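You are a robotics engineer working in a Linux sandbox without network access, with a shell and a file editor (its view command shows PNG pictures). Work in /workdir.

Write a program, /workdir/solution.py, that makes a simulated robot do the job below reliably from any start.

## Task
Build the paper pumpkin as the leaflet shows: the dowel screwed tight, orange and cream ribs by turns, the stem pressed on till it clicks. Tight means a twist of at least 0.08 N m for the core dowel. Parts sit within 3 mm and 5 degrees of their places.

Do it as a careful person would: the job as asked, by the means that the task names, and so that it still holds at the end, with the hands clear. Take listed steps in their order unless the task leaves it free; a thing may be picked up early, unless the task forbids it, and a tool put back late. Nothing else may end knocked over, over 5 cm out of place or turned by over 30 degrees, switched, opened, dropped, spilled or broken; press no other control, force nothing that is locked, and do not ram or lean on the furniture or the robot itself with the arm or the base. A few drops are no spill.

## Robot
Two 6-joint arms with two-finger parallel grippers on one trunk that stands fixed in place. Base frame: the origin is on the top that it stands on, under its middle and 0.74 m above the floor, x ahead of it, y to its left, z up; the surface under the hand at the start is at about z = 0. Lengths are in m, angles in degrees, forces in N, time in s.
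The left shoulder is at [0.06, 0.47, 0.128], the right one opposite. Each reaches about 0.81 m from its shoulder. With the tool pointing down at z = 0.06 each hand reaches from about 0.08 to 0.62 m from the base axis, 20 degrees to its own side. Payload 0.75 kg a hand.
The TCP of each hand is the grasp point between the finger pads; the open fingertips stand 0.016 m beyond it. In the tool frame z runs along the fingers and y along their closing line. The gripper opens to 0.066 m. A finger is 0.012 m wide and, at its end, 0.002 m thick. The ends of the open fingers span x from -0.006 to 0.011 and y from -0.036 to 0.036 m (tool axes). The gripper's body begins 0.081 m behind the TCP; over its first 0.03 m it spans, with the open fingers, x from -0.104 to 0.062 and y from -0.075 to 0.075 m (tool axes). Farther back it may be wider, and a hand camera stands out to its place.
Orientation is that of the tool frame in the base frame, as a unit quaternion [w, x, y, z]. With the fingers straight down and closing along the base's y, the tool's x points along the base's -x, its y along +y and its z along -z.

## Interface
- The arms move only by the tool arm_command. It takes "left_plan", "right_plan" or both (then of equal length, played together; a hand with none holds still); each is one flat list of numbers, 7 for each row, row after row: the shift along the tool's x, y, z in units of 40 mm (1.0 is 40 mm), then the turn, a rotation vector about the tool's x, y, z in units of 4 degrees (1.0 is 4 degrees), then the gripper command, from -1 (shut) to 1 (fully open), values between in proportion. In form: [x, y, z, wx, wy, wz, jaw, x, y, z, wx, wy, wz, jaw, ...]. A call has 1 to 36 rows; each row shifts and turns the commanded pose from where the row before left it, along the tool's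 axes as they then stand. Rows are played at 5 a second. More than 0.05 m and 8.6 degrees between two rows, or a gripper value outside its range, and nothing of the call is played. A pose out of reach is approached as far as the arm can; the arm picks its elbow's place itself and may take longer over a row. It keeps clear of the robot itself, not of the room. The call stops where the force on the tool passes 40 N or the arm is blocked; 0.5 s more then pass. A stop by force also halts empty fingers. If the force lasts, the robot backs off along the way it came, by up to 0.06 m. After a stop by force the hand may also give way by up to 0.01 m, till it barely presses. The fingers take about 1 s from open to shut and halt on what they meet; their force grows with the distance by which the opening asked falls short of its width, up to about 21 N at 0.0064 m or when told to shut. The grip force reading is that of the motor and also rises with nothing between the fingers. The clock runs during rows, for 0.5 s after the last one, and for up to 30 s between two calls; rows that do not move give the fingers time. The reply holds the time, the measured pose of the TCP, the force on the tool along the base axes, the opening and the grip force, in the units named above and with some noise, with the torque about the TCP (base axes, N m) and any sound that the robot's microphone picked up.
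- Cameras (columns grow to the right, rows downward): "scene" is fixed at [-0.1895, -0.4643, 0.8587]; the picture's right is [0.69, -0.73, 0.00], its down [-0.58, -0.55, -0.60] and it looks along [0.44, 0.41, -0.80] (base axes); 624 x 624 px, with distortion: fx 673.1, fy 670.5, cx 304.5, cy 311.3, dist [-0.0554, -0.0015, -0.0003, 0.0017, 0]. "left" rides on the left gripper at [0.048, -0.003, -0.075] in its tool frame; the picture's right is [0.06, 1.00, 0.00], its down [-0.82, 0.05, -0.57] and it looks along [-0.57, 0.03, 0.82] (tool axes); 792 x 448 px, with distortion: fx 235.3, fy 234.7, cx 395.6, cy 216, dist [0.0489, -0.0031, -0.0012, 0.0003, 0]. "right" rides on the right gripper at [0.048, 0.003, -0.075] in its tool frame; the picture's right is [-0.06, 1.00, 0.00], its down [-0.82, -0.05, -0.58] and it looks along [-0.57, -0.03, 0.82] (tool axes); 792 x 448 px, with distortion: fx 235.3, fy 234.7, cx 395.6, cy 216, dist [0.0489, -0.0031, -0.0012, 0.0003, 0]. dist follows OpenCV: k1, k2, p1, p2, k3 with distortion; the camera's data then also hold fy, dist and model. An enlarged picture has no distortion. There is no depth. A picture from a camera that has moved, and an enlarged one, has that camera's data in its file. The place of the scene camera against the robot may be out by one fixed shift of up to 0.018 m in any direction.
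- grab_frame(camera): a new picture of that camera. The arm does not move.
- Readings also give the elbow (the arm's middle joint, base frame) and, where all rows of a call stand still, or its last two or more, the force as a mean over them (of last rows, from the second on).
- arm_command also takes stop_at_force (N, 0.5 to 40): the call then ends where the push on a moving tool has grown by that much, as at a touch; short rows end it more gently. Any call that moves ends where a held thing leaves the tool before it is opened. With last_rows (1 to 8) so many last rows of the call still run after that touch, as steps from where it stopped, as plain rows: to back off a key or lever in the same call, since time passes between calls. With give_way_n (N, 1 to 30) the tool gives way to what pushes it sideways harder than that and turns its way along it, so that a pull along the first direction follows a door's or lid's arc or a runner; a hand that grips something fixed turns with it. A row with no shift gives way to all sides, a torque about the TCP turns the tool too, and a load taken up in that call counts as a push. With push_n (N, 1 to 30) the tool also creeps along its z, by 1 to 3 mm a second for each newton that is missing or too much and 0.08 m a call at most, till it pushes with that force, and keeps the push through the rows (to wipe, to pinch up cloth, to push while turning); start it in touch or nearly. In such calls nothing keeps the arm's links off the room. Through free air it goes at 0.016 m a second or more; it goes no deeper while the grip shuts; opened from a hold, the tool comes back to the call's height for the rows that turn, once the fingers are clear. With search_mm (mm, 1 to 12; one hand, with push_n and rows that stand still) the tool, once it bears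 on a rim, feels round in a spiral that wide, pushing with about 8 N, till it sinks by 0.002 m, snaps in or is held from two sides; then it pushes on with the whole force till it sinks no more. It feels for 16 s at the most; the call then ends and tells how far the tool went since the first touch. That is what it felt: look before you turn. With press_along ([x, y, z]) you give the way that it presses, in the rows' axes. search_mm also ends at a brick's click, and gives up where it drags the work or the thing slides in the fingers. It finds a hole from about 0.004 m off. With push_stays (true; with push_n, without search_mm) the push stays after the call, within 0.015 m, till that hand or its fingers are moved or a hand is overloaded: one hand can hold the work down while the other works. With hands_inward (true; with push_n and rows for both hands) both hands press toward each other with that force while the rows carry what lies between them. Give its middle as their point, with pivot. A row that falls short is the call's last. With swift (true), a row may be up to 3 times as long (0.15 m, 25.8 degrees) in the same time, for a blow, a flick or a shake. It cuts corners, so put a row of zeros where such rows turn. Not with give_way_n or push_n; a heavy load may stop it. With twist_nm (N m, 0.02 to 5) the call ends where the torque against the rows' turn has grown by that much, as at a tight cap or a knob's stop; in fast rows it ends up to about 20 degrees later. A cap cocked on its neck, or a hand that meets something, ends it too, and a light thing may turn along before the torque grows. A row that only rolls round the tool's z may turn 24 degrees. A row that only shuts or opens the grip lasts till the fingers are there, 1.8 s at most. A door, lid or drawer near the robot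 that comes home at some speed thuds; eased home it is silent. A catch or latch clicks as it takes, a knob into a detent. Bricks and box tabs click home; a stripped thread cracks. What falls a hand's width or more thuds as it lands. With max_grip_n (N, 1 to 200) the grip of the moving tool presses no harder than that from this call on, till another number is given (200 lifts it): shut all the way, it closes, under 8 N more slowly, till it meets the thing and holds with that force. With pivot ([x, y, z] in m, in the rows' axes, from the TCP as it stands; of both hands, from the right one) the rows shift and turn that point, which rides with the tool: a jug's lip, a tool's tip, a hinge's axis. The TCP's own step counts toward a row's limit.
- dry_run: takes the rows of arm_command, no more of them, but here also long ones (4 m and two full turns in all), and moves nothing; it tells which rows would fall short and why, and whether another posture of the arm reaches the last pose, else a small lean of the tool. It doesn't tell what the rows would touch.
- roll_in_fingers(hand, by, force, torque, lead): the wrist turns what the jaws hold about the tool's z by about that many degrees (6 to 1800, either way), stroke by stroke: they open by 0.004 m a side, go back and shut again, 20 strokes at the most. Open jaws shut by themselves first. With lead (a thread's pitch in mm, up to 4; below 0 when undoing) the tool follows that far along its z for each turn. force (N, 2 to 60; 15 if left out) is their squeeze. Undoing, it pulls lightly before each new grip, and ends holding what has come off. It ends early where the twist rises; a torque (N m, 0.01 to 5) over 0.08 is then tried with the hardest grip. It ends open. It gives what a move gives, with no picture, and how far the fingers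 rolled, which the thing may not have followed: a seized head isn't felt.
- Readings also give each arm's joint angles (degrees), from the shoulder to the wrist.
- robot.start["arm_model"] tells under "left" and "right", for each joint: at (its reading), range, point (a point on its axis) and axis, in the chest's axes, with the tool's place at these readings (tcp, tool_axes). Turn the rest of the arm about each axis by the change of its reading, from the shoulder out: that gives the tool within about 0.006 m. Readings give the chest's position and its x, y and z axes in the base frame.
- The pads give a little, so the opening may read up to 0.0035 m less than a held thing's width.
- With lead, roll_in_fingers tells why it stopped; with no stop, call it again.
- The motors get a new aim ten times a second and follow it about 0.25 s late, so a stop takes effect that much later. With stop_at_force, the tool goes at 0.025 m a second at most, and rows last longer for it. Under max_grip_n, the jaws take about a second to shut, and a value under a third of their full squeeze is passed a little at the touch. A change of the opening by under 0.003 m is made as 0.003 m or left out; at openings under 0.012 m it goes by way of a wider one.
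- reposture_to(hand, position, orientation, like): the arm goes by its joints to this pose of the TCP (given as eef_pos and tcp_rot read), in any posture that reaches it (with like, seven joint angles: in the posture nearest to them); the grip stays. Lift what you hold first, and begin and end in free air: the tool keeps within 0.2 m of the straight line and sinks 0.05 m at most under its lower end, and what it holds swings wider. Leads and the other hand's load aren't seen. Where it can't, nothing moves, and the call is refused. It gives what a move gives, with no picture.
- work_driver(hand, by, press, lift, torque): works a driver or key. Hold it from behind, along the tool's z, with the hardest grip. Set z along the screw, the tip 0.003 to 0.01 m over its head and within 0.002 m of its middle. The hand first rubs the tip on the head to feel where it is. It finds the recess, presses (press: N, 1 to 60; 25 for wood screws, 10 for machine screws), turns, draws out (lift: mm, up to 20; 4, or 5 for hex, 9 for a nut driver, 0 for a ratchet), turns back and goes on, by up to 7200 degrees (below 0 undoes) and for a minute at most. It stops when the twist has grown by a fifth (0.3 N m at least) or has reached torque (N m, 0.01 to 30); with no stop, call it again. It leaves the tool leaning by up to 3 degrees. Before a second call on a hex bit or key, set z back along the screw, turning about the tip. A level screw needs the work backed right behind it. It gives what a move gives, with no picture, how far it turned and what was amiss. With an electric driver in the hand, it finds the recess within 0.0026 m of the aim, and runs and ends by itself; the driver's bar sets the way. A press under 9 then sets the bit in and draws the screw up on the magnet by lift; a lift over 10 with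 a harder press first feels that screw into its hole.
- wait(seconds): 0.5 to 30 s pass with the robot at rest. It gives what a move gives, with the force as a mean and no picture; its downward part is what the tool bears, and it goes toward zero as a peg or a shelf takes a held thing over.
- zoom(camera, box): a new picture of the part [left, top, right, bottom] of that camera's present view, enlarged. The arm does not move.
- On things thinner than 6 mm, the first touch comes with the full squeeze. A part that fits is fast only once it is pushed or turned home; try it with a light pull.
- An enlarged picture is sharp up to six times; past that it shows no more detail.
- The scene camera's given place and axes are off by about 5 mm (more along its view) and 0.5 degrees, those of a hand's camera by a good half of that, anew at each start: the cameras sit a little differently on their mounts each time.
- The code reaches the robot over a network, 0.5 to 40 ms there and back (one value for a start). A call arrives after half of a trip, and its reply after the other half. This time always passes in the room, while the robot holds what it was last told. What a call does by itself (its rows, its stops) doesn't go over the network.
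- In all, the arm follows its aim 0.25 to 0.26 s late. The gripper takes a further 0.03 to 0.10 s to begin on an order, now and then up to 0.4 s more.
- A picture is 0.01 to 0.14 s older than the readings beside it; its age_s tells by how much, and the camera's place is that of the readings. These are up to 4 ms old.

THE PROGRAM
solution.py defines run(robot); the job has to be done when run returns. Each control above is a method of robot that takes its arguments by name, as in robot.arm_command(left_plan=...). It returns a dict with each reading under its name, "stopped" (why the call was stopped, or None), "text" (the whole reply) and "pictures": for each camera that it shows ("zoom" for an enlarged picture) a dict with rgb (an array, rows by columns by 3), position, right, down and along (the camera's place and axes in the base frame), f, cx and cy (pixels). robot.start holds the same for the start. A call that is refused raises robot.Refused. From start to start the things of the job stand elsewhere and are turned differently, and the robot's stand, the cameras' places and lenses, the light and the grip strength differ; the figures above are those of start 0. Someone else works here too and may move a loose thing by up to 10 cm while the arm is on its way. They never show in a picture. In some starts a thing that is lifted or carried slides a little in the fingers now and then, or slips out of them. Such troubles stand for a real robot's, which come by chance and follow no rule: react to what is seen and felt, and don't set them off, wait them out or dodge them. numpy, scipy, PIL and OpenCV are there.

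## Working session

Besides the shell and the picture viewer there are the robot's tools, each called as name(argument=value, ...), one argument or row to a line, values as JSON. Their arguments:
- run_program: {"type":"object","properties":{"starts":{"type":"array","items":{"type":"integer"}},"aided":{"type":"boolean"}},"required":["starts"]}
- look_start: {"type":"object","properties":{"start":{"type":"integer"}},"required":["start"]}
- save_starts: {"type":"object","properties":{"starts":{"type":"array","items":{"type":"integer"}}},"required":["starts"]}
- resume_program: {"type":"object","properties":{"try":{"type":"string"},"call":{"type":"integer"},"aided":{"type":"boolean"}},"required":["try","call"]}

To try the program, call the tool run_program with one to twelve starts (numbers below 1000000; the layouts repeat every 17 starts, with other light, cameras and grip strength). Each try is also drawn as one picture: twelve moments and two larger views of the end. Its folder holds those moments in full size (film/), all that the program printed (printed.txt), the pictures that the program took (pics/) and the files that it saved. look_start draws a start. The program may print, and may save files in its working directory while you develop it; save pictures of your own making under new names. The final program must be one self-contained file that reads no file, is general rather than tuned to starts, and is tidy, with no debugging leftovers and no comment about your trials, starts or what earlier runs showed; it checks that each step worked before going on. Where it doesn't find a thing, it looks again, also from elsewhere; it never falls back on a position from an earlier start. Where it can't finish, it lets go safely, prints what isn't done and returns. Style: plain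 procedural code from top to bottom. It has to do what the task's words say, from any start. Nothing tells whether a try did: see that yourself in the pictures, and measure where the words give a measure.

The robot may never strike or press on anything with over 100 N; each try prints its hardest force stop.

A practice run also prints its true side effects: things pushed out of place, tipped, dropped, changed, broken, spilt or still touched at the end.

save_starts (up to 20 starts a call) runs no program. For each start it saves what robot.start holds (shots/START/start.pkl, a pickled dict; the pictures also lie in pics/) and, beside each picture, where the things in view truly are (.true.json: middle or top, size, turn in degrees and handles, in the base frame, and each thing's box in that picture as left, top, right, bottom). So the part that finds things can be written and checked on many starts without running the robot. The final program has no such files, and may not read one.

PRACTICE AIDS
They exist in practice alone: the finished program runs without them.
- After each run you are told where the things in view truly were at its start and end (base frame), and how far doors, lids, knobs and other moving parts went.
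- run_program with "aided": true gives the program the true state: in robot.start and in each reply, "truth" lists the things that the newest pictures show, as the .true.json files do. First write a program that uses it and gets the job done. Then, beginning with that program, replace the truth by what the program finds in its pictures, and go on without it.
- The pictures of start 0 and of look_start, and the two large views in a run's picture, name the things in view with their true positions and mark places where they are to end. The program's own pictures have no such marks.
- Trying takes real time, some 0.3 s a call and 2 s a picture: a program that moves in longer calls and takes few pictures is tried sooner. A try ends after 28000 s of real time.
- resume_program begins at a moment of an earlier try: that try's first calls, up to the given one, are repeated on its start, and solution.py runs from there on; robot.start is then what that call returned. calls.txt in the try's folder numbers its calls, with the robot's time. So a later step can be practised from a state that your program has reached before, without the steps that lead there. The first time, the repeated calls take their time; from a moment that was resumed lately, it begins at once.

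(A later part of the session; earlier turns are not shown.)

```bash
cd /workdir && cat src/c_world.py src/d_vision.py
```

```text
# ---------------------------------------------------------------- what is known
# Each thing has a pose on its parent (None is the table). The arms' own errors (foot, joint
# zeros, camera mount) are kept in the same way, and one Kalman filter covers them all.

RIBS = {'left': [f'orange rib {i}' for i in range(1, 6)], 'right': [f'cream rib {i}' for i in range(1, 6)]}
LEAVES = ['leaf 1', 'leaf 2']
THINGS = ['plinth', 'left rack', 'right rack', 'dowel', *RIBS['left'], *RIBS['right'], 'crown', *LEAVES,
          'stem', 'leaflet', 'pole']
KIND = {name: next(word for word in name.split() if word in SHAPES) for name in THINGS}
BLOCKS = [hand + part for hand in HANDS for part in (' foot', ' zeros', '', ' camera')] + THINGS
SPAN = {name: slice(6 * i, 6 * i + 6) for i, name in enumerate(BLOCKS)}
COVARIANCE = np.zeros((6 * len(BLOCKS), 6 * len(BLOCKS)))
POSE, PARENT, ZEROS, PLACE, LAST_SEEN, DONE = {}, {}, {}, {}, {}, set()
ARM = {hand: {} for hand in HANDS}
LINK = {}


def loosen(name, doubt, axes=SAME):
    """Adds to the doubt about a pose: mm along and degrees about three axes, given from the thing."""
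    spread = adjoint(axes) * np.r_[doubt[:3], np.radians(doubt[3:])]
    COVARIANCE[SPAN[name], SPAN[name]] += spread @ spread.T


def assume(name, parent, pose, doubt, axes=SAME):
    PARENT[name], POSE[name] = parent, pose
    COVARIANCE[SPAN[name]] = COVARIANCE[:, SPAN[name]] = 0
    loosen(name, doubt, axes)


def forget(name):
    if name in POSE:
        LAST_SEEN[name] = cloud(name).mean(0)
        del POSE[name], PARENT[name]


def snapshot():
    return dict(POSE), dict(ZEROS), COVARIANCE.copy()


def recall(known):
    POSE.update(known[0])
    ZEROS.update(known[1])
    COVARIANCE[:] = known[2]


def children(parent):
    return [name for name in THINGS if name in POSE and PARENT[name] == parent]


def family(name):
    return [name] + [member for child in children(name) for member in family(child)]


def where(name, arms=ARM):
    if name is None:
        return SAME
    if name in HANDS:
        return POSE[name + ' foot'] @ links(arms[name]['joints'] + ZEROS[name])[-1] @ POSE[name]
    return where(PARENT[name], arms) @ POSE[name]


def sway(name, arms=ARM):
    """How a pose in the room follows each number of the filter."""
    if name is None:
        return np.zeros((6, len(COVARIANCE)))
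    matrix = sway(PARENT[name], arms)
    matrix[:, SPAN[name]] = adjoint(where(name, arms))
    if name in HANDS:
        poses = links(arms[name]['joints'] + ZEROS[name])
        matrix[:, SPAN[name + ' zeros']] = np.transpose(
            [adjoint(POSE[name + ' foot'] @ pose)[:, 3 + axis] for pose, axis in zip(poses, AXES)])
    return matrix


def relation(name, observer, arms=ARM):
    """The pose of one thing from another, and how it follows the filter, in the first one's axes."""
    pose = where(name, arms)
    return inv(where(observer, arms)) @ pose, adjoint(inv(pose)) @ (sway(name, arms) - sway(observer, arms))


def hand_parts(tool, width):
    return [(tool @ shift(0, width / 2, 0), FINGER),
            (tool @ np.diag([1, -1, 1, 1]) @ shift(0, width / 2, 0), FINGER), (tool, PALM), (tool, LENS)]


def arm_parts(hand, arms=ARM):
    forearm = POSE[hand + ' foot'] @ links(arms[hand]['joints'] + ZEROS[hand])[2]
    return hand_parts(where(hand, arms), arms[hand]['width']) + [(forearm, FOREARM_SHAPE)]


def thing_parts(names, arms=ARM):
    return [(where(name, arms), SHAPES[KIND[name]]) for name in names if name in POSE]


def solids_of(parts, grow=0):
    return [planes @ inv(pose) - [0, 0, 0, grow] for pose, (_, solids) in parts for planes in solids]


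def points_of(parts, spacing=4):
    return np.vstack([apply(pose, edges[edges[:, 12] > 0, :3][::spacing]) for pose, (edges, _) in parts])


def distance(points, solids):
    """About the least distance from the points to the solids; below 0 inside."""
    middle = (points.min(0) + points.max(0)) / 2
    half = points.max(0) - middle
    bounds = [(planes[:, :3] @ middle + planes[:, 3] - abs(planes[:, :3]) @ half).max() for planes in solids]
    least = 60
    for i in np.argsort(bounds):
        if bounds[i] < least:
            least = min(least, (solids[i][:, :3] @ points.T + solids[i][:, 3:]).max(0).min())
    return least


# ---------------------------------------------------------------- seeing

def pixels(picture, points):
    """Where points, given in the camera's axes, lie in the picture."""
    return points[..., :2] / np.maximum(points[..., 2:], 1) * picture['f'] + [picture['cx'], picture['cy']]


def sample(image, spots):
    """The image at the given spots; zero outside it."""
    spots = np.float32(spots)
    values = cv2.remap(image, spots.reshape(len(spots), -1, 2), None, cv2.INTER_LINEAR)
    return values.reshape(spots.shape[:-1] + image.shape[2:])


def lens_pose(lens):
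    pose = shift(*1000 * np.array(lens['position']))
    pose[:3, :3] = Rotation.from_matrix(np.transpose([lens['right'], lens['down'], lens['along']])).as_matrix()
    return pose


def photograph(eye, points=None, margin=12):
    """A picture of a hand's camera, enlarged so that it just holds the given points of the room."""
    lens = LINK['robot'].start['pictures'][eye]
    size = np.array(lens['rgb'].shape[1::-1])
    low, high = np.zeros(2), size
    if points is not None:
        spots = pixels(lens, apply(inv(where(eye + ' camera')), points))
        spread = np.clip((spots - size / 2) / lens['f'], -2, 2)
        spots += spread * lens['f'] * lens['dist'][0] * (spread ** 2).sum(1, keepdims=True)
        low, high = np.clip(spots.min(0) - margin, 0, size), np.clip(spots.max(0) + margin, 0, size)
    half = size / 2 * max(((high - low) / size).max(), 1 / 6)
    middle = np.clip((low + high) / 2, half, size - half)
    reply = LINK['robot'].zoom(camera=eye, box=[int(value) for value in (*middle - half, *middle + half)])
    return develop(dict(reply['pictures']['zoom'], eye=eye, arms={side: dict(ARM[side]) for side in HANDS}))


def develop(picture):
    """Adds the picture's slopes of brightness and colour, and what the fingers leave free of it."""
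    smooth = cv2.GaussianBlur(np.float32(picture['rgb']), (0, 0), .8)
    tones = cv2.transform(smooth, np.float32([[.33, .33, .33], [1, -1, 0], [.5, .5, -1]]))
    light = cv2.GaussianBlur(tones[..., 0], (0, 0), 5)[..., None] + 40
    picture['slopes'] = [cv2.Scharr(tones, -1, *way, scale=1 / 32) / light for way in ((1, 0), (0, 1))]
    picture['camera'] = camera = picture['eye'] + ' camera'
    free = np.zeros(light.shape[:2], np.float32)
    free[3:-3, 3:-3] = 1
    for pose, (edges, _) in hand_parts(inv(POSE[camera]), picture['arms'][picture['eye']]['width'])[:2]:
        for part in (edges[:, 2] > -40, edges[:, 2] < -39):
            cv2.fillConvexPoly(free, cv2.convexHull(np.int32(pixels(picture, apply(pose, edges[part, :3])))), 0)
    doubt = np.sqrt(COVARIANCE[SPAN[camera], SPAN[camera]][:2, :2].trace())
    picture['free'] = cv2.erode(free, np.ones((int(picture['f'] * (.6 + doubt) / 45) + 3,) * 2))
    return picture


def grain(picture, blur):
    """The picture's edges as vectors at twice their angle, so that light and dark may swap."""
    if blur not in picture:
        across, down = picture['slopes']
        field = np.dstack([(across ** 2 - down ** 2).sum(2), 2 * (across * down).sum(2)])
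        strength = norm(field, axis=2) + 1e-9
        field *= (np.clip((np.sqrt(strength) - .006) / .04, 0, 1) * picture['free'] / strength)[..., None]
        for width in BLURS:
            picture[width] = cv2.GaussianBlur(field, (0, 0), width) * np.float32(np.hypot(1, width / 1.5))
    return picture[blur]


def hidden(eye, points, solids):
    """Which points lie behind one of the solids."""
    result = np.zeros(len(points), bool)
    for planes in solids:
        near, far = planes[:, :3] @ eye + planes[:, 3], points @ planes[:, :3].T + planes[:, 3]
        maybe = np.flatnonzero(~((near > 0) & (far > 0)).any(1))
        if len(maybe):
            far = far[maybe]
            crossing = near / (near - far + 1e-12)
            result[maybe] |= np.where(near > 0, crossing, 0).max(1) < np.where(far > 0, crossing, 1).min(1)
    return result


def edges_of(name, whole):
    """A thing's edges, but for those that a part covers; the whole of it includes what stands on it."""
    edges = SHAPES[KIND[name]][0]
    standing = [child for child in children(name) if KIND[child] in ('rib', 'dowel')]
    for child in standing:
        planes = SHAPES[KIND[child]][1][0] @ inv(POSE[child])
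        edges = edges[(edges[:, :3] @ planes[:, :3].T + planes[:, 3]).max(1) > 1.2]
    return np.vstack([edges] + [moved(POSE[child], SHAPES[KIND[child]])[0] for child in standing
                                if whole or KIND[name] == 'rack'])


def facing(edges, eye):
    """Which edges show from the eye, or from each of the eyes, if nothing is in the way."""
    first, second = (eye @ edges[:, k:k + 3].T > (edges[:, :3] * edges[:, k:k + 3]).sum(1) for k in (6, 9))
    return (first != second) | (first & (edges[:, 12] > 0))


def outline_in(picture, name, most=400, whole=False):
    """The edges of a thing that should show in the picture, evenly spaced."""
    arms = picture['arms']
    camera, pose = where(picture['camera'], arms), where(name, arms)
    edges = edges_of(name, whole)
    edges = edges[facing(edges, (inv(pose) @ camera)[:3, 3])]
    spots, ends = (pixels(picture, apply(inv(camera) @ pose, edges[:, :3] + k * edges[:, 3:6])) for k in (0, 1))
    lengths = np.cumsum(norm(ends - spots, axis=1) * (sample(picture['free'], spots) > .9))
    edges = edges[np.diff(lengths // max(3, lengths[-1] / most), prepend=0) > 0]
    solids = solids_of(thing_parts(THINGS[:-2], arms), -.2)
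    solids += solids_of(arm_parts(OTHER[picture['eye']], arms), 1)
    return edges[~hidden(camera[:3, 3], apply(pose, edges[:, :3]), solids)]


def edge_geometry(picture, view, edges):
    """Each edge's spot and normal in the picture, and how far a twist of the thing moves it along that."""
    points = apply(view, edges[:, :3])
    spots = pixels(picture, points)
    normals = unit(pixels(picture, points + .1 * edges[:, 3:6] @ view[:3, :3].T) - spots)[:, ::-1] * [1, -1]
    depth = np.maximum(points[:, 2:], 1)
    pull = (np.c_[normals, -(normals * points[:, :2] / depth).sum(1)] * picture['f'] / depth) @ view[:3, :3]
    return spots, normals, np.c_[pull, np.cross(edges[:, :3], pull)]


def edges_near(picture, spots, normals, reach):
    """The offsets and strengths (0 to 1) of the four best edges across each spot."""
    steps = np.arange(-reach - 1, reach + 2)
    line = spots[:, None, None] + normals[:, None, None] * steps[:, None, None]
    line = line + (normals[:, ::-1] * [1, -1])[:, None, None] * np.array([[-1.5], [0], [1.5]])
    right, down = (sample(slope, line).mean(2) for slope in picture['slopes'])
    cos, sin = normals.T[:, :, None, None]
    across, along = norm(right * cos + down * sin, axis=2), norm(down * cos - right * sin, axis=2)
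    before, here, after = across[:, :-2], across[:, 1:-1], across[:, 2:]
    strengths = np.where((here > before) & (here >= after), here - 1.5 * along[:, 1:-1], 0)
    offsets = steps[1:-1] + np.clip(.5 * (before - after) / np.minimum(before - 2 * here + after, -1e-9), -1, 1)
    best = np.argsort(-strengths, 1)[:, :4]
    return np.take_along_axis(offsets, best, 1), np.clip((np.take_along_axis(strengths, best, 1) - .004) / .03, 0, 1)


BLURS = (6, 3, 1.5)


def likeness(picture, views, edges, blur):
    """How well the picture shows these edges, for each of many poses from the camera."""
    turns, shifts = np.float32(views[:, :3, :3]).transpose(0, 2, 1), np.float32(views[:, None, :3, 3])
    points, runs = np.float32(edges[:, :3]) @ turns + shifts, np.float32(edges[:, 3:6]) @ turns
    spots = pixels(picture, points)
    right, down = (runs[..., k] * points[..., 2] - runs[..., 2] * points[..., k] for k in (0, 1))
    field = sample(grain(picture, blur), spots)
    match = (field[..., 0] * (down ** 2 - right ** 2) - field[..., 1] * 2 * right * down) / (right ** 2 + down ** 2 + 1e-9)
    return (np.clip(match, 0, 1) + .2 * (1 - sample(picture['free'], spots))).mean(1)


def search(picture, name, edges):
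    """The likeliest pose from the camera among those that the doubt allows; None if there is hardly any doubt."""
    view, follows = relation(name, picture['camera'], picture['arms'])
    root = np.linalg.cholesky(follows @ COVARIANCE @ follows.T + 1e-9 * np.eye(6))
    _, sizes, ways = np.linalg.svd(edge_geometry(picture, view, edges)[2] @ root, full_matrices=False)
    ways, sizes, edges = root @ ways.T, sizes / np.sqrt(len(edges)) + 1e-6, edges[::len(edges) // 120 + 1]
    if sizes[0] < 1.5:
        return None

    def merit(draws, blur):
        likes = [likeness(picture, view @ motion(part @ ways.T), edges, blur)
                 for part in np.array_split(draws, len(draws) // 1000 + 1)]
        oddness = (draws ** 2).sum(1)
        return np.concatenate(likes) - .003 * oddness - .02 * np.maximum(oddness - 12, 0)

    draws = RANDOM.normal(0, 1.2, (int(np.clip(150 * np.maximum(sizes / 3, 1).prod(), 300, 80000)), 6))
    draws *= np.minimum(sizes, 1)
    draws[0] = 0
    best = draws[np.argsort(-merit(draws, BLURS[0]))[:10 + len(draws) // 600]]
    for blur in np.repeat(BLURS, 3):
        draws = best[:, None] + RANDOM.normal(size=(len(best), 20, 6)) * .5 * np.minimum(np.minimum(sizes, 1), blur / sizes)
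        draws[:, 0] = best
        merits = merit(draws.reshape(-1, 6), blur).reshape(len(best), -1)
        best = draws[np.arange(len(best)), merits.argmax(1)]
    return view @ motion(ways @ best[merits.max(1).argmax()])


def correct(before, change, matches, width):
    """Moves all poses, from what was known before, to fit the matched edges that lie within about this width.

    Gives the whole change, and the share of the edges that fitted."""
    poses, zeros, prior = before
    weight, pull, fitting = 0 * prior, 0 * change, []
    for picture, name, matched, rows, offsets, strengths in matches:
        view, follows = relation(name, picture['camera'], picture['arms'])
        misses = offsets + (rows @ twist(inv(view) @ matched))[:, None]
        trust = strengths / (1 + (misses / width) ** 2) ** 2
        chosen, noise = (np.arange(len(rows)), trust.argmax(1)), np.hypot(.5, .12 * norm(rows[:, :3], axis=1))
        weights = trust[chosen] / noise ** 2 / (1 + trust[chosen].sum() / 60)
        weight += follows.T @ (rows.T * weights @ rows) @ follows
        pull += follows.T @ (rows.T @ (weights * misses[chosen]))
        fitting += list((abs(misses[chosen]) < 2 * noise) & (strengths[chosen] > .1))
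    posterior = np.linalg.solve(np.eye(len(prior)) + prior @ weight, prior)
    COVARIANCE[:] = (posterior + posterior.T) / 2
    change = COVARIANCE @ (pull + weight @ change)
    for name, step in zip(BLOCKS, motion(change.reshape(-1, 6))):
        if name in poses:
            POSE[name] = poses[name] @ step
    for hand in HANDS:
        ZEROS[hand] = zeros[hand] + change[SPAN[hand + ' zeros']]
    return change, sum(fitting) / max(len(fitting), 30)


def fit(names, pictures, searched):
    """Fits things to all the pictures at once, after searching some of them. Gives the share of the edges found."""
    before, change, matches = snapshot(), np.zeros(len(COVARIANCE)), []
    for name, picture in product(names, searched):
        edges = outline_in(picture, name, whole=True)
        found = search(picture, name, edges) if len(edges) >= 30 else None
        if found is not None:
            ones = np.ones((len(edges), 1))
            matches.append((picture, name, found, edge_geometry(picture, found, edges)[2], 0 * ones, ones / len(edges)))
            for _ in range(3):
                change, _ = correct(before, change, matches, np.inf)
    for reach in (7, 4, 3):
        matches = []
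        for name, picture in product(names, pictures):
            edges, view = outline_in(picture, name), relation(name, picture['camera'], picture['arms'])[0]
            if len(edges) >= 10:
                spots, normals, rows = edge_geometry(picture, view, edges)
                matches.append((picture, name, view, rows, *edges_near(picture, spots, normals, reach)))
        for width in (.8, .55, .4):
            change, share = correct(before, change, matches, width * reach)
    return share


def track(picture, name, needed, roam=True):
    """Fits a thing to one picture, and keeps the result if the share of edges found is at least the needed one."""
    before = snapshot()
    share = fit([name], [picture], [picture] * roam)
    if share < needed:
        recall(before)
    return share


def in_its_slot(rib):
    """Expects a rib in its slot of the plinth, with the play that it has there."""
    lean = np.clip(np.degrees(twist(inv(PLACE[rib]) @ POSE[rib])[3]), -3, 3)
    assume(rib, 'plinth', PLACE[rib] @ about(TAB_MIDDLE, turn(X, lean)), (.4, .15, .05, 1.5, .05, .4), shift(*TAB_MIDDLE))


def refit(name, pictures, doubt, scales, axes=SAME):
    """Fits a thing that may have moved by some times this doubt, the least first. Tells whether it was found.

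    The plinth is fitted together with the dowel and the ribs that are on it."""
    before, best = snapshot(), (0, None)
    pieces = [name] + [child for child in children(name) if child in DONE and KIND[child] in ('rib', 'dowel')]
    for level, scale in enumerate(scales):
        for searched in [[], pictures, pictures[::-1]][level > 0:len(pictures) + 1]:
            loosen(name, np.minimum(np.multiply(doubt, scale), np.repeat([200, 12], 3)), axes)
            for rib in [piece for piece in pieces[1:] if KIND[piece] == 'rib']:
                in_its_slot(rib)
            share = fit(pieces, pictures, searched)
            best = (share, snapshot()) if share > best[0] + .01 else best
            recall(before)
            if best[0] > .86 and len(pieces) > 3:
                break
        if best[0] > .78:
            break
    if best[0] > .62:
        recall(best[1])
    return best[0] > .62


def survey(pictures, *doubts):
    return refit('plinth', pictures, on_table(1, 1), doubts)
```

```bash
cd /workdir && cat src/e_motion.py src/f_start.py
```

```text
# ---------------------------------------------------------------- moving

SLACK = np.radians([5, 2, 1.5, 5, 3, 5])
USUAL_BIAS = np.radians([0, .5, -.35, 0, -.1, 0])
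STIFFNESS = np.array([43e3, 265e3, 227e3, 78e3, 37e3, 10e3])


def shoulder(hand):
    return shift(60, 470 * HANDS[hand], 128)


def reading(reply, hand):
    """The tool's pose from the shoulder, as the motors tell it."""
    pose = shift(*1000 * np.array(reply[hand + '_eef_pos']))
    pose[:3, :3] = Rotation.from_quat(np.roll(reply[hand + '_tcp_rot'], -1)).as_matrix()
    return inv(shoulder(hand)) @ pose


def note(reply):
    """Takes in the readings of a reply."""
    LINK['reply'] = reply
    for hand in HANDS:
        ARM[hand].update(joints=joints_for(reading(reply, hand)), width=1000 * reply[hand + '_gripper_width'],
                         force=np.array(reply.get(hand + '_mean force', reply[hand + '_ft_force'])),
                         torque=np.array(reply[hand + '_ft_torque']))
        assume(hand, hand + ' foot', SAME, (.2, .2, .2, .07, .07, .07))
    return reply


def posture(hand, tool):
    """The joint readings at which the tool truly has this pose in the room."""
    joints = joints_for(inv(POSE[hand + ' foot']) @ tool) - ZEROS[hand]
    return np.radians(wrap(np.degrees(joints)))


def within_limits(hand, tool):
    return np.clip(posture(hand, tool), LOWEST - SLACK, HIGHEST + SLACK)


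def tool_at(hand, joints):
    return POSE[hand + ' foot'] @ links(joints + ZEROS[hand])[-1]


def leeway(hand, tool):
    """How many degrees the joints stay short of their limits; below 0 the pose is out of reach."""
    joints = posture(hand, tool)
    return np.degrees(np.minimum(joints - LOWEST, HIGHEST - joints).min())


def softness(joints, push=0):
    """How far the joints' aims must lead to bear the arm and push down, and their play from friction."""
    poses = links(joints)
    tip, span = apply(poses[-1], TIP), norm(poses[3][:2, 3] + poses[-1][:2, 3]) / 2
    torques = [pose[:3, axis] @ np.cross(tip - pose[:3, 3], -push * Z) for pose, axis in zip(poses, AXES)]
    lead = torques / STIFFNESS + np.radians([0, -.0035, .0013, 0, 0, 0]) * span
    return lead, np.radians([.15, .3 + .0017 * span, .5, .16, .3, .14])


def aim_at_reading(hand, roughly):
    ARM[hand].update(aim=reading(LINK['reply'], hand), side=np.zeros(6), adrift=roughly)


def rebase(hand):
    """Makes the arm aim just at where it is, since after a stop its aim is known only roughly."""
    reply = LINK['reply']
    aim = reading(reply, hand)
    try:
        note(LINK['robot'].reposture_to(hand=hand, position=reply[hand + '_eef_pos'],
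                                        orientation=reply[hand + '_tcp_rot'], like=reply[hand + '_joint angles']))
    except LINK['robot'].Refused:
        return
    log('rebase', hand, np.degrees(ARM[hand]['bias']), ARM[hand]['adrift'])
    ARM[hand].update(aim=aim, side=np.zeros(6), bias=ARM[hand]['bias'] if ARM[hand]['adrift'] else USUAL_BIAS, adrift=False)


def play(hand, aims, **options):
    """Sends the arm's aim through these poses, a row each. A stop makes both arms aim at where they are."""
    arm, rows = ARM[hand], []
    for aim in aims:
        step = twist(inv(arm['aim']) @ aim)
        for left in range(int(max(norm(step[:3]) / 48, np.degrees(norm(step[3:])) / 8.4)) + 1, 0, -1):
            step = twist(inv(arm['aim']) @ aim) / left
            arm['aim'] = arm['aim'] @ motion(step)
            rows.append([*step[:3] / 40, *np.degrees(step[3:]) / 4, np.clip(arm['opening'] / 33 - 1, -1, 1)])
    for first in range(0, len(rows), 36):
        reply = note(LINK['robot'].arm_command(**{hand + '_plan': np.ravel(rows[first:first + 36]).tolist()}, **options))
        if reply['stopped']:
            for side in HANDS:
                aim_at_reading(side, True)
            if 'torque grew' in reply['text']:
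                break
            raise Trouble(f'the {hand} arm was stopped')
        if 'out of reach' in reply['text']:
            aim_at_reading(hand, True)
            raise Trouble(f'the {hand} arm fell short')
        if 'leant' in reply['text']:
            if first + 36 < len(rows):
                aim_at_reading(hand, True)
            raise Trouble(f'the {hand} arm met something')
    return reply


def drive(hand, postures, push=0, learn=1, **options):
    """Takes the arm through the postures, a row each, leading every joint by its sag and its play.

    In free air, a share of what the arm misses at the end is learnt for the next move."""
    arm, aims = ARM[hand], []
    for before, joints in zip([arm['joints'], *postures], postures):
        lead, spare = softness(joints, push)
        arm['side'] = np.clip(arm['side'] + np.degrees(joints - before) / .03, -1, 1)
        aims.append(links(joints + lead + arm['bias'] + arm['side'] * (spare + arm['play']))[-1])
    reply = play(hand, aims, **options)
    miss = learn * (not arm['adrift']) * np.clip(postures[-1] - arm['joints'], -.03, .03)
    arm['bias'] = arm['bias'] + .33 * miss * abs(arm['side'])
    arm['play'] = np.clip(arm['play'] + .08 * miss * arm['side'], -spare / 2, spare / 2)
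    return reply


def paced(postures, pace):
    """Rows along a list of postures, at most about pace mm apart, easing in and out."""
    fine = np.vstack([np.linspace(a, b, 12, endpoint=False) for a, b in zip(postures, postures[1:])] + [postures[-1]])
    poses = [links(joints)[-1] for joints in fine]
    steps = np.array([twist(inv(a) @ b) for a, b in zip(poses, poses[1:])])
    costs = np.maximum(norm(steps[:, :3], axis=1) / pace, np.degrees(norm(steps[:, 3:], axis=1)) / min(7.5, pace))
    progress = np.r_[0, np.cumsum(costs + 1e-9)]
    count = int(np.ceil(progress[-1] + .9))
    strides = np.minimum(1, .5 * np.minimum(np.arange(count) + 1, count - np.arange(count)))
    marks = np.cumsum(strides) / strides.sum() * progress[-1]
    return list(np.transpose([np.interp(marks, progress, column) for column in fine.T]))


def surroundings(hand, ignore=(), extra=()):
    """The points and solids of all that this hand must not touch."""
    parts = thing_parts([name for name in THINGS if name not in family(hand) and name not in ignore])
    parts += arm_parts(OTHER[hand]) * (OTHER[hand] not in ignore) + [(POSE[hand + ' foot'], FOOT)] + list(extra)
    room = [np.array([[0., 0, 1, -LINK['floor']]]), np.array([[0., 1, 0, 610]])]
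    return points_of(parts, 6), solids_of(parts) + room


def bare_clearance(tool, around, width, load=()):
    """The room left round a hand at a pose."""
    parts = hand_parts(tool, width) + [(tool @ POSE[name], SHAPES[KIND[name]]) for name in load]
    points = points_of(parts)
    near = around[0][((around[0] > points.min(0) - 30) & (around[0] < points.max(0) + 30)).all(1)]
    return min(distance(points, around[1]), distance(near, solids_of(parts)) if len(near) else 60)


def clearance(hand, tool, around):
    """The room left round the hand, and what it holds, at a pose."""
    return bare_clearance(tool, around, max(ARM[hand]['width'], ARM[hand]['opening']), children(hand))


def raised(hand, tool, height, spare=0):
    """The pose that much higher, leaning toward the shoulder as far as the reach demands."""
    tool = shift(0, 0, height) @ tool
    hinge = unit(np.cross(tool[:3, 3] - shoulder(hand)[:3, 3], Z))
    for _ in range(40):
        joints = posture(hand, tool)
        if np.degrees(min(joints[2] - LOWEST[2], HIGHEST[4] - joints[4])) > spare:
            break
        tool = about(apply(tool, [0, 0, 60]), turn(hinge, 1)) @ tool
    return tool


def room_along(hand, postures, around):
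    """The least clearance on the way through these postures."""
    room = 60
    for start, end in zip(postures, postures[1:]):
        way = np.linspace(start, end, 3 + int(np.max(abs(end - start) * [25, 25, 20, 15, 15, 6])))
        for joints in way[RANDOM.permutation(len(way))]:
            room = min(room, clearance(hand, tool_at(hand, joints), around))
            if room < 8:
                return room
    return room


def travel(hand, tool, pace=30):
    """Goes to a pose through free air: up as far as needed, across (if need be by a detour), and down."""
    if ARM[hand]['adrift'] or abs(ARM[hand]['bias'] - USUAL_BIAS).max() > .022:
        rebase(hand)
    around, here = surroundings(hand), where(hand)
    best = -np.inf, None
    for attempt in range(160):
        level = min(here[2, 3], tool[2, 3]) + 20 * (attempt % 16)
        up, down = (column(hand, end, level - end[2, 3]) for end in (here, tool))
        detour = RANDOM.normal(0, (.1, .06, .06, .05, .05, 0)) * np.sqrt(attempt // 16)
        middle = np.clip((up[-1] + down[-1]) / 2 + detour, LOWEST, HIGHEST)
        room = room_along(hand, [up[-1], middle, down[-1]], around)
        if room > best[0] + 2:
            best = room, up[1:] + [middle] + down[::-1]
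        if room > 20:
            break
    if best[0] < 8:
        raise Trouble(f'the {hand} hand has no free way')
    drive(hand, paced([ARM[hand]['joints']] + best[1], pace))


def close_up(eye, *names, margin=14):
    points = np.vstack([cloud(name) for name in names])
    return photograph(eye, np.vstack([points + margin * way for way in (X, Y, Z, -X, -Y, -Z)]), 4)


def glide(hand, tool, pace=8, **options):
    """Goes straight to a pose, leaning where the reach demands it."""
    start = where(hand)
    poses = [start @ motion(twist(inv(start) @ tool) * share) for share in np.linspace(0, 1, 7)[1:]]
    postures = [within_limits(hand, raised(hand, pose, 0, -1.2)) for pose in poses]
    return drive(hand, paced([ARM[hand]['joints']] + postures, pace), **options)


def set_jaws(hand, opening, push=0):
    """Opens or shuts the fingers, with the arm at ease where it is."""
    ARM[hand].update(opening=opening, side=np.zeros(6))
    drive(hand, [ARM[hand]['joints']] * int(2 + abs(opening - ARM[hand]['width']) / 14), push, 0)


def column(hand, tool, height):
    """The postures from a pose straight up."""
    return [within_limits(hand, raised(hand, tool, level)) for level in np.linspace(0, max(height, 0), 6)]


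def viewpoint(hand, target, span, azimuth, slant, roll):
    """The tool pose that shows a point above the fingers, from that far off and that way."""
    sight = shift(*target) @ turn(Z, azimuth) @ turn(Y, slant) @ turn(Z, roll - azimuth) @ shift(0, 0, span) @ turn(Y, 180)
    return sight @ turn(Y, 11) @ shift(*-POSE[hand + ' camera'][:3, 3])


def vantage(hand, points, span, slants=(0, 20, 40), dislike=lambda azimuth, slant: slant / 40, extra=()):
    """The handiest free pose from which the hand's camera sees these points."""
    target, around = (points.min(0) + points.max(0)) / 2, surroundings(hand, extra=extra)
    screens, mount = solids_of(thing_parts(THINGS) + arm_parts(OTHER[hand]), -.3), POSE[hand + ' camera']
    views = []
    for slant in slants:
        for azimuth in range(0, 360, 20) if slant else (0,):
            eye = (viewpoint(hand, target, span, azimuth, slant, 0) @ mount)[:3, 3]
            cost = dislike(azimuth, slant) + 5 * hidden(eye, points, screens).mean()
            for roll in range(0, 360, 30):
                tool = viewpoint(hand, target, span, azimuth, slant, roll)
                if leeway(hand, tool) > 3:
                    views.append((cost + .3 * abs(posture(hand, tool) - ARM[hand]['joints']).max(), len(views), tool))
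    for _, _, tool in sorted(views):
        if clearance(hand, tool, around) > 30:
            return tool
    if span > 500:
        raise Trouble(f'the {hand} hand finds no place to look from')
    return vantage(hand, points, span * 1.25, {*slants, 30, 50}, dislike, extra)


def cloud(name, count=40):
    """Some points of a thing, in the room."""
    points = points_of(thing_parts([name]), 1)
    return points[::len(points) // count + 1]


def park(hand):
    travel(hand, shift(350, 400 * HANDS[hand], 230) @ turn(Y, 180))


# ---------------------------------------------------------------- getting to know the arms and the table

def on_table(doubt, degrees):
    return doubt, doubt, 0, 0, 0, degrees


def begin(robot):
    LINK.update(robot=robot, floor=150)
    POSE.clear()
    DONE.clear()
    note(robot.start)
    for hand in HANDS:
        camera, tool = lens_pose(robot.start['pictures'][hand]), reading(robot.start, hand)
        assume(hand + ' foot', None, shoulder(hand), (5, 5, 5, .4, .4, .4))
        assume(hand + ' camera', hand, inv(shoulder(hand) @ tool) @ camera, (3, 3, 5, .35, .35, .35))
        COVARIANCE[SPAN[hand + ' zeros'], SPAN[hand + ' zeros']] = np.diag(np.radians([2, 1, 1, 4, 2, 4]) ** 2)
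        ZEROS[hand] = np.zeros(6)
        ARM[hand].update(opening=66, bias=USUAL_BIAS, play=np.zeros(6))
        aim_at_reading(hand, False)
    assume('pole', None, SAME, np.zeros(6))
    assume('leaflet', None, shift(480, 0, 0), np.zeros(6))
    assume('plinth', None, shift(340, -40, 0), on_table(50, 12))


def stock_rack(hand):
    """Expects a rack, with its parts, on the hand's own side of the table."""
    rack, side = hand + ' rack', HANDS[hand]
    assume(rack, None, shift(340, 255 * side - 45, 0) @ turn(Z, -90), on_table(30, 12))
    for i, rib in enumerate(RIBS[hand]):
        assume(rib, rack, shift(52 * side - 52.9, 43 * (i - 2), RACK_TOP), (.3, .3, .05, 1, .05, .5))
    if hand == 'left':
        assume('dowel', rack, shift(-60, 45, 4), (.5, .5, .1, 1, 1, .01))


def telling_view(hand, names, boldness):
    """Of some free views of these things, the one whose picture is least certain."""
    around, best = surroundings(hand), []
    while len(best) < 12:
        name = names[RANDOM.integers(len(names))]
        target = apply(where(name), [0, 0, 30])
        home = bearing(shoulder(hand)[:3, 3] - target)
        spin = boldness * RANDOM.uniform(-1, 1, 2)
        tool = viewpoint(hand, target, RANDOM.uniform(270, 370), home + 150 * spin[0], RANDOM.uniform(5, 42),
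                         home + 180 + 170 * spin[1])
        if leeway(hand, tool) > 4 and abs(posture(hand, tool)[3]) < 1 and clearance(hand, tool, around) > 35:
            follows = relation(name, hand + ' camera', {hand: {'joints': posture(hand, tool)}})[1]
            doubt = np.sqrt(np.diag(follows @ COVARIANCE @ follows.T) @ [1, 1, 1, 1e4, 1e4, 1e4])
            best.append((doubt / (6 + abs(posture(hand, tool) - ARM[hand]['joints']).max()), tool))
    return max(best, key=lambda pair: pair[0])[1]


def find_rack(hand):
    """Looks for the hand's rack from above. Its row of ribs also fits one place on, so that is tried too."""
    rack = hand + ' rack'
    for attempt in range(5):
        corners = apply(where(rack), [(x, y, 25) for x, y in rectangle(-110, 110, -110, 110)])
        travel(hand, vantage(hand, corners, 440, (0, 15, 30), lambda azimuth, slant:
                             abs(wrap(azimuth - 140 * attempt)) / 90 + (slant == 0) * 2 if attempt else slant / 30), 40)
        picture = photograph(hand)
        assume(rack, None, POSE[rack], on_table(35, 12))
        if track(picture, rack, .6) >= .6:
            trials = []
            for pose in [POSE[rack] @ shift(0, 43 * step, 0) for step in range(-2, 3)]:
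                assume(rack, None, pose, on_table(60, 12))
                trials.append((track(picture, rack, 2, False), len(trials), pose))
            POSE[rack] = max(trials)[2]
            if track(picture, rack, .7, False) >= .7:
                return
    raise Trouble(f'the {rack} is not to be found')


def calibrate(hand):
    """Learns the arm's errors from views of the plinth and of its rack."""
    known, good = ['plinth'], 0
    for _ in range(24):
        travel(hand, telling_view(hand, known, min(1, .15 + .25 * good)), 40)
        picture = photograph(hand)
        good += max([track(picture, name, .62) for name in known]) >= .62
        if good == 3 and len(known) == 1:
            stock_rack(hand)
            find_rack(hand)
            known.append(hand + ' rack')
        if good == 10:
            return
    raise Trouble(f'the {hand} hand does not find the plinth')
```

```bash
cd /workdir && cat src/g_find.py src/h_handle.py
```

```text
# ---------------------------------------------------------------- finding loose things
# A colour is a range of hue and of saturation. A look is its usual hue, the least and the most
# area that it shows, and the corners of its coloured part.

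GREEN, BROWN = (98, 140, .33, 2), (28, 53, .22, .52)
LOOKS = {'crown': (GREEN, 121, 400, 2700), 'leaf': (GREEN, 110, 400, 2500),
         'stem': (BROWN, 43, 130, 1100), 'plinth': (BROWN, 41, 3000, 18000)}
COMPASS = circle(1, 24)


def colours(picture):
    """Hue and saturation of each pixel, against the white of the table."""
    first = LINK['robot'].start['pictures'][picture['eye']]['rgb'].reshape(-1, 3)
    first = first[first.max(1) < 250]
    white = np.median(first[first.min(1) >= np.percentile(first.min(1), 85)], 0)
    tones = np.log((cv2.GaussianBlur(np.float32(picture['rgb']), (0, 0), 1.2) + 4) / (white + 4))
    warm, yellow = tones[..., 0] - tones[..., 1], tones[..., 1] - tones[..., 2]
    return bearing([warm, yellow]), np.hypot(warm, yellow)


def on_ground(picture, spots, height=12):
    """The points just above the table that lie at these spots of the picture."""
    camera = where(picture['camera'], picture['arms'])
    rays = np.c_[(spots - [picture['cx'], picture['cy']]) / picture['f'], np.ones(len(spots))] @ camera[:3, :3].T
    return camera[:3, 3] + rays * (height - camera[2, 3]) / np.minimum(rays[:, 2:], -.01)


def patches(picture, name):
    """The patches that may be this thing, likeliest first: each one's point in the room and its outline."""
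    colour, usual, least, most = LOOKS[KIND[name]]
    hue, saturation = colours(picture)
    mask = np.uint8((hue > colour[0]) & (hue < colour[1]) & (saturation > colour[2]) & (saturation < colour[3]))
    camera = where(picture['camera'], picture['arms'])
    alike = {'crown', *LEAVES} if colour == GREEN else {'plinth', 'stem', *RIBS['left']}
    for pose, (edges, _) in thing_parts(alike - {name}, picture['arms']):
        points = apply(inv(camera) @ pose, edges[:, :3])
        if points[:, 2].min() > 10:
            cv2.fillConvexPoly(mask, cv2.convexHull(np.int32(pixels(picture, points))), 0)
    brush = cv2.getStructuringElement(cv2.MORPH_ELLIPSE, (2 * int(.5 * picture['f'] / camera[2, 3]) + 3,) * 2)
    mask = cv2.morphologyEx(cv2.medianBlur(mask, 3), cv2.MORPH_OPEN, brush) * np.uint8(picture['free'])
    found = []
    for contour in cv2.findContours(mask, cv2.RETR_EXTERNAL, cv2.CHAIN_APPROX_NONE)[0]:
        ground = on_ground(picture, contour[:, 0])
        point = (ground.min(0) + ground.max(0)) / 2
        area = cv2.contourArea(np.float32(ground[:, :2])) * unit(camera[:3, 3] - point)[2]
        if (least < area < most and 0 < point[0] < 700 and -620 < point[1] < 560
                and not hidden(camera[:3, 3], point[None], solids_of(thing_parts(['leaflet'])))[0]):
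            inside = cv2.drawContours(0 * mask, [contour], 0, 1, -1) * mask > 0
            found.append((abs(np.median(hue[inside]) - usual), len(found), point, contour[:, 0]))
    return [(point, outline) for miss, _, point, outline in sorted(found) if miss < 8]


def poses_from_outlines(name, point, pictures, outlines):
    """The poses at which a thing would fill these outlines best."""
    corners = (prism(BLADE, 5, 7) if KIND[name] == 'leaf' else SHAPES[KIND[name]])[0][:, :3]
    corners = corners[ConvexHull(corners).vertices]
    centred = shift(*-(corners.min(0) + corners.max(0)) / 2)
    views = [inv(where(picture['camera'], picture['arms'])) for picture in pictures]
    extents = [(outline @ COMPASS.T).max(0) for outline in outlines]

    def misses(change, guess):
        return np.concatenate([
            ((pixels(picture, apply(view @ guess @ motion(change) @ centred, corners)) @ COMPASS.T).max(0) - extent)
            * apply(view, point)[2] / picture['f'] for picture, view, extent in zip(pictures, views, extents)])

    fits = []
    for yaw in range(0, 360, 60):
        for lean in (0, 90 if KIND[name] == 'stem' else 30, 180):
            guess = shift(*point) @ turn(Z, yaw) @ turn(X, lean)
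            fit = least_squares(misses, np.zeros(6), args=(guess,), loss='soft_l1', f_scale=.5,
                                x_scale=[1, 1, 1, .05, .05, .05], max_nfev=25, ftol=1e-3)
            fits.append((fit.cost, len(fits), guess @ motion(fit.x) @ centred))
    poses = []
    for cost, _, pose in sorted(fits):
        telling = [0, 2] if KIND[name] == 'leaf' else [2]
        if KIND[name] == 'crown' and tilt(pose) > 90:
            pose = pose @ about([0, 0, RING / 2], turn(X, 180))
        if cost < 2 * min(fits)[0] + 3 and all(abs(pose - other)[:3, telling].max() > .2 for other in poses):
            poses.append(pose)
    return poses[:4]


def try_pose(name, pose, pictures):
    """The share of a thing's edges that the pictures show near this pose, and the pose that they give."""
    before = snapshot()
    assume(name, None, pose, (1.5, 1.5, 1.5, 4, 4, {'crown': 10, 'plinth': 10, 'stem': .01}.get(KIND[name], 3)))
    result = fit([name], pictures, pictures), POSE[name]
    recall(before)
    return result


def examine(hand, name, point):
    """Looks at a patch from three sides, and takes it for the thing if the shape fits."""
    pictures, outlines, sights = [], [], []

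    def dislike(azimuth, slant):
        sight = (turn(Z, azimuth) @ turn(Y, slant))[:3, 2]
        return sum(3 * np.exp(-(norm(sight - other) / .55) ** 2) for other in sights)

    for _ in range(3):
        travel(hand, vantage(hand, point + np.c_[circle(22, 8), np.full(8, 12)], 215, (20, 35), dislike), 40)
        picture = photograph(hand, point + 52 * np.vstack([np.c_[circle(1, 8), np.zeros(8)], Z]), 2)
        sights.append(unit(where(hand + ' camera')[:3, 3] - point))
        near = [(norm(middle - point), outline) for middle, outline in patches(picture, name)]
        gap, outline = min(near, key=lambda pair: pair[0], default=(99, None))
        if gap < 40:
            pictures.append(picture)
            outlines.append(outline)
    if len(pictures) > 1:
        share, pose = max((try_pose(name, pose, pictures) for pose in poses_from_outlines(name, point, pictures, outlines)),
                          key=lambda pair: pair[0])
        if share > .68:
            assume(name, None, pose, (.4, .4, .4, 1, 1, .01 if KIND[name] == 'stem' else 1))
            return True
    forget(name)
    return False


def nearest_hand(point):
    return 'left' if point[1] > 0 else 'right'


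def place_leaflet():
    """The leaflet stands behind the racks, and behind or beside all that has been found."""
    points = points_of(thing_parts(THINGS[:-2]))
    line = max(points_of(thing_parts(['left rack', 'right rack']))[:, 0].max() + 20,
               points[abs(points[:, 1] + 60) < 170, 0].max() + 12)
    beside = points[(points[:, 0] > line - 12) & (points[:, 1] < 0), 1]
    assume('leaflet', None, shift(line, beside.max(initial=-315) + 315, 0), np.zeros(6))


def find(names, places=()):
    """Searches the table for loose things, first at the given places."""
    for name in names:
        forget(name)
    table = [(230, 60), (250, 330), (260, -380), (440, -390), (200, -150), (420, -90), (430, 350), (420, 100)]
    for attempt, (x, y) in enumerate([*places, *table, *table]):
        hand = nearest_hand((x, y))
        patch = np.c_[circle(170, 8) + (x, y), np.full(8, 25)]
        if where(OTHER[hand])[1, 3] * HANDS[hand] > -250:
            park(OTHER[hand])
        travel(hand, vantage(hand, patch, 370, (0, 20) if attempt < len(places) + len(table) else (35,)), 40)
        picture = photograph(hand, patch)
        for name in names:
            for point, _ in patches(picture, name)[:3]:
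                if name not in POSE and point[1] * HANDS[hand] > -120:
                    examine(hand, name, point)
        if all(name in POSE for name in names):
            return place_leaflet()
    raise Trouble('not to be found: ' + ', '.join(name for name in names if name not in POSE))


def hunt(name):
    raise Trouble(f'the {name} is not to be found')




# ---------------------------------------------------------------- taking and setting down

SLIP = np.array([3, .4, 4, 1.5, 6, 1.5])


def pinch(point, yaw, lean=0):
    """The tool pose with the fingertips' middle at a point, from above, its camera and its lean toward yaw."""
    return shift(*point) @ turn(Z, yaw) @ turn(Y, lean) @ turn(X, 180) @ shift(*-TIP)


def grasps_of(name):
    """The ways to hold a thing: how much each is disliked, the tool's pose from the thing, and the width."""
    kind, around = KIND[name], range(0, 360, 30)
    if kind == 'rib':
        return [(abs(lean) / 8 + (yaw == 0) / 2, pinch([42, 0, 78], yaw, lean), 3)
                for yaw in (0, 180) for lean in (0, -9, 9, -18, 18)]
    if kind == 'plinth':
        height, width = (PIN_TOP - 14, 8) if mounted('dowel') else (PLINTH_TOP + 3.5, 5.8)
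        return [(abs(lean) / 10, pinch([0, 0, height + abs(lean) / 15], yaw, lean), width)
                for yaw in range(0, 360, 20) for lean in (0, -12, 12, -24, 24)]
    if kind in ('crown', 'leaf'):
        yaws, width = (range(0, 360, 36), 48) if kind == 'crown' else ((0, 180, -12, 12, 168, 192), 20)
        top = SAME if tilt(where(name)) < 90 else about([0, 0, RING / 2], turn(X, 180))
        return [(abs(lean) / 12 + (kind == 'leaf' and yaw % 180 != 0), top @ pinch([0, 0, 2 + abs(lean) / 16], yaw, lean), width)
                for yaw in yaws for lean in range(-50, 51, 10)]
    height, width = (18, 19) if kind == 'stem' else (78, 18)
    if tilt(where(name)) < 30:
        return [(abs(lean) / 10, pinch([0, 0, height + 7], yaw, lean) @ shift(0, 0, 7), width)
                for yaw in around for lean in (0, -15, 15, -30, 30)]
    up = bearing(where(name)[2, :2])
    return [(abs(lean) / 15, pinch([0, 0, height + 6], up + yaw + skew, lean * way) @ shift(0, 0, 4.5), width)
            for yaw, way in ((0, 1), (180, -1)) for lean in range(35, 146, 10) for skew in (0, -12, 12)]


def strain(hand, tool, rise):
    """A dislike of poses near the joints' limits; infinite out of reach."""
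    spare = min(leeway(hand, tool), leeway(hand, shift(0, 0, rise) @ tool))
    return np.inf if spare < 0 else 3 * np.exp(-spare / 6) + abs(posture(hand, tool)[3])


def open_to(tool, around, width, least):
    """Whether a hand fits at a pose and can draw back from it."""
    return (bare_clearance(tool, around, width) > least
            and bare_clearance(shift(0, 0, 20) @ tool @ shift(0, 0, -40), around, width) > 11)


def holder(name):
    return PARENT[name] if PARENT.get(name) in HANDS else None


def choose(name, goals, rise=20):
    """The handiest hand, grasp, width and goal (a pose in the room) for a thing, or None."""
    plans, held = [], holder(name)
    hands = [held] if held else [hand for hand in HANDS if not children(hand)]
    grasps = [(0, inv(POSE[name]), ARM[held]['grip'])] if held else grasps_of(name)
    for hand in hands:
        for number, (dislike, grasp, _) in enumerate(grasps):
            tool = where(name) @ grasp
            dislike += 0 if held else strain(hand, tool, 25)
            for goal in goals if dislike < np.inf else ():
                cost = dislike + strain(hand, goal @ grasp, rise)
                cost += .1 * abs(posture(hand, tool) - posture(hand, goal @ grasp))[5]
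                plans += [(cost, len(plans), hand, number, goal)] * int(cost < np.inf)
    around = {hand: surroundings(hand, [name, OTHER[hand]]) for hand in hands}
    barred = set()
    for _, _, hand, number, goal in sorted(plans):
        _, grasp, width = grasps[number]
        if (hand, number) in barred:
            continue
        if not held and not open_to(where(name) @ grasp, around[hand], width + 14, -.6):
            barred.add((hand, number))
        elif open_to(goal @ grasp, around[hand], width + 8, -3 if held else 0):
            return hand, grasp, width, goal


def attach(name, parent, doubt=(0,) * 6, axes=SAME):
    assume(name, parent, inv(where(parent)) @ where(name), doubt, axes)


def fingers_from(name):
    """The axes of the fingertips that hold a thing, from the thing."""
    return inv(POSE[name]) @ shift(*TIP)


def holding(hand):
    return abs(ARM[hand]['width'] + 1 - ARM[hand]['grip']) < .9 + ARM[hand]['grip'] / 8


def make_way(hand, point):
    """Sends the other hand off if it is near where this one is to work."""
    if distance(point + np.outer([0, 100, 200, 300], Z), solids_of(arm_parts(OTHER[hand]), 100)) < 60:
        park(OTHER[hand])


def overlap(tool, name):
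    """How far the fingers at this pose reach past the near end of a thing."""
    corners = apply(inv(tool), cloud(name, 200))
    return TIP[2] - corners[abs(corners[:, 0]) < 25, 2].min(initial=TIP[2])


def take(hand, name, grasp, width):
    """Comes down over a thing, looking on the way, and grips it. False if it is not where it was."""
    make_way(hand, where(name)[:3, 3])
    height = overlap(where(name) @ grasp, name) + 9

    def backed(gap):
        return where(name) @ grasp @ shift(0, 0, -gap)

    def miss():
        return abs(apply(inv(backed(0)) @ where(hand), TIP) - TIP)

    def there():
        if name == 'plinth':
            return survey([close_up(hand, name)], 1, 4)
        return refit(name, [close_up(hand, name)], (.8, .8, .3, 1, .3, .7), (1, 4))

    ARM[hand].update(opening=min(66, width + 16), grip=width)
    travel(hand, raised(hand, backed(height), 20))
    if not there():
        return False
    glide(hand, backed(height))
    if not there():
        return False
    for _ in range(3):
        if miss()[:2].max() > 3.5:
            glide(hand, backed(height))
    for attempt in range(4):
        if attempt:
            glide(hand, backed(12 if miss()[2] < 8 else height))
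        glide(hand, backed(0), 6, learn=height > 25)
        log('miss', apply(inv(backed(0)) @ where(hand), TIP) - TIP)
        if (miss() < (3 if width < 4 else 2.2, 1.8, 4 if height > 25 else 2)).all():
            break
    set_jaws(hand, 0)
    attach(name, hand)
    if not holding(hand):
        let_go(hand, name, None)
        return False
    POSE[name] = shift(0, inv(grasp)[1, 3] - POSE[name][1, 3], 0) @ POSE[name]
    loosen(name, (.7, .5, .7, 1.5, 1.5, 4 if KIND[name] == 'leaf' else 2), fingers_from(name))
    log('taken', name, ARM[hand]['width'], tw(POSE[name] @ grasp))
    return True


def lift(hand, height):
    """Goes straight up, till the readings show that the hand is there."""
    start = where(hand)
    for extra in (0, 5, 10):
        glide(hand, raised(hand, start, height + extra), 6, learn=0)
        if where(hand)[2, 3] > start[2, 3] + height - 6:
            return
    raise Trouble(f'the {hand} hand does not come up')


def let_go(hand, name, parent):
    """Opens the fingers and draws them back."""
    set_jaws(hand, min(66, ARM[hand]['grip'] + 10))
    attach(name, parent)
    glide(hand, raised(hand, where(hand) @ shift(0, 0, -overlap(where(hand), name) - 25), 0), learn=0)


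def set_down(hand, name, goal):
    """Sets what the hand holds on the table."""
    make_way(hand, goal[:3, 3])
    tool = goal @ inv(POSE[name])
    travel(hand, raised(hand, tool, 20), 20)
    glide(hand, tool, 5, learn=0, push=2)
    let_go(hand, name, None)


def touch(hand, points, leans, around, least=0):
    """The handiest free pose with the shut fingers' lowest corner on the first point, that can go on to the others."""
    tools = []
    for lean in leans:
        for azimuth in range(0, 360, 15):
            for roll in (0, -25, 25, -50, 50, 155, 180, 205) if lean else (0,):
                tool = pinch(points[0], azimuth, lean) @ about(TIP, turn(Z, roll))
                tool = tool @ shift(5.75 * np.sign(tool[2, 0].round(3)), 0, 0)
                way = [shift(*point - points[0]) @ tool for point in points]
                dislike = lean / 30 + abs(wrap(roll, 180)) / 60
                tools.append((max(strain(hand, pose, 12) for pose in way) + dislike, len(tools), way))
    for cost, _, way in sorted(tools):
        if cost < np.inf and all(open_to(pose, around, 0, least) for pose in way):
            return way[0]


def poke(hand, tool, push):
    """Comes down to a pose with shut fingers, and pushes."""
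    ARM[hand]['opening'] = 0
    travel(hand, raised(hand, tool, 25))
    glide(hand, raised(hand, tool, 8))
    return glide(hand, tool, 4, push=push, learn=0)


def drag(name):
    """Hooks a fingertip into a part's hole and pulls it toward free room."""
    middle = apply(where(name), [0, 0, RING / 2])
    hand = nearest_hand(middle)
    around = surroundings(hand, [name, OTHER[hand]])
    walls = solids_of(thing_parts(set(THINGS) - {name}) + [(POSE[hand + ' foot'], FOOT)])

    def merit(way):
        rooms = [distance((middle + length * way + 2 * Z)[None], walls) for length in (0, 15, 30, 50, 70)]
        span = norm((middle + 70 * way - shoulder(hand)[:3, 3])[:2])
        return 20 * min(min(rooms) - min(rooms[0], 25), 0) + min(rooms[-1], 50) - max(280 - span, span - 450, 0)

    for way in sorted(np.c_[COMPASS, np.zeros(len(COMPASS))], key=merit)[:-7:-1]:
        tool = touch(hand, [middle + 2 * Z - way, middle + 2 * Z + 70 * way], (30, 40, 50), around)
        if tool is not None:
            log('drag', name, middle, way, np.degrees(posture(hand, tool)).round())
            make_way(hand, middle)
            poke(hand, tool, 3)
            glide(hand, shift(*70 * way) @ tool, 4, push=4, learn=0)
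            lift(hand, 30)
            POSE[name] = shift(*50 * way) @ POSE[name]
            return forget(name)
    raise Trouble(f'the {name} is out of reach')
```

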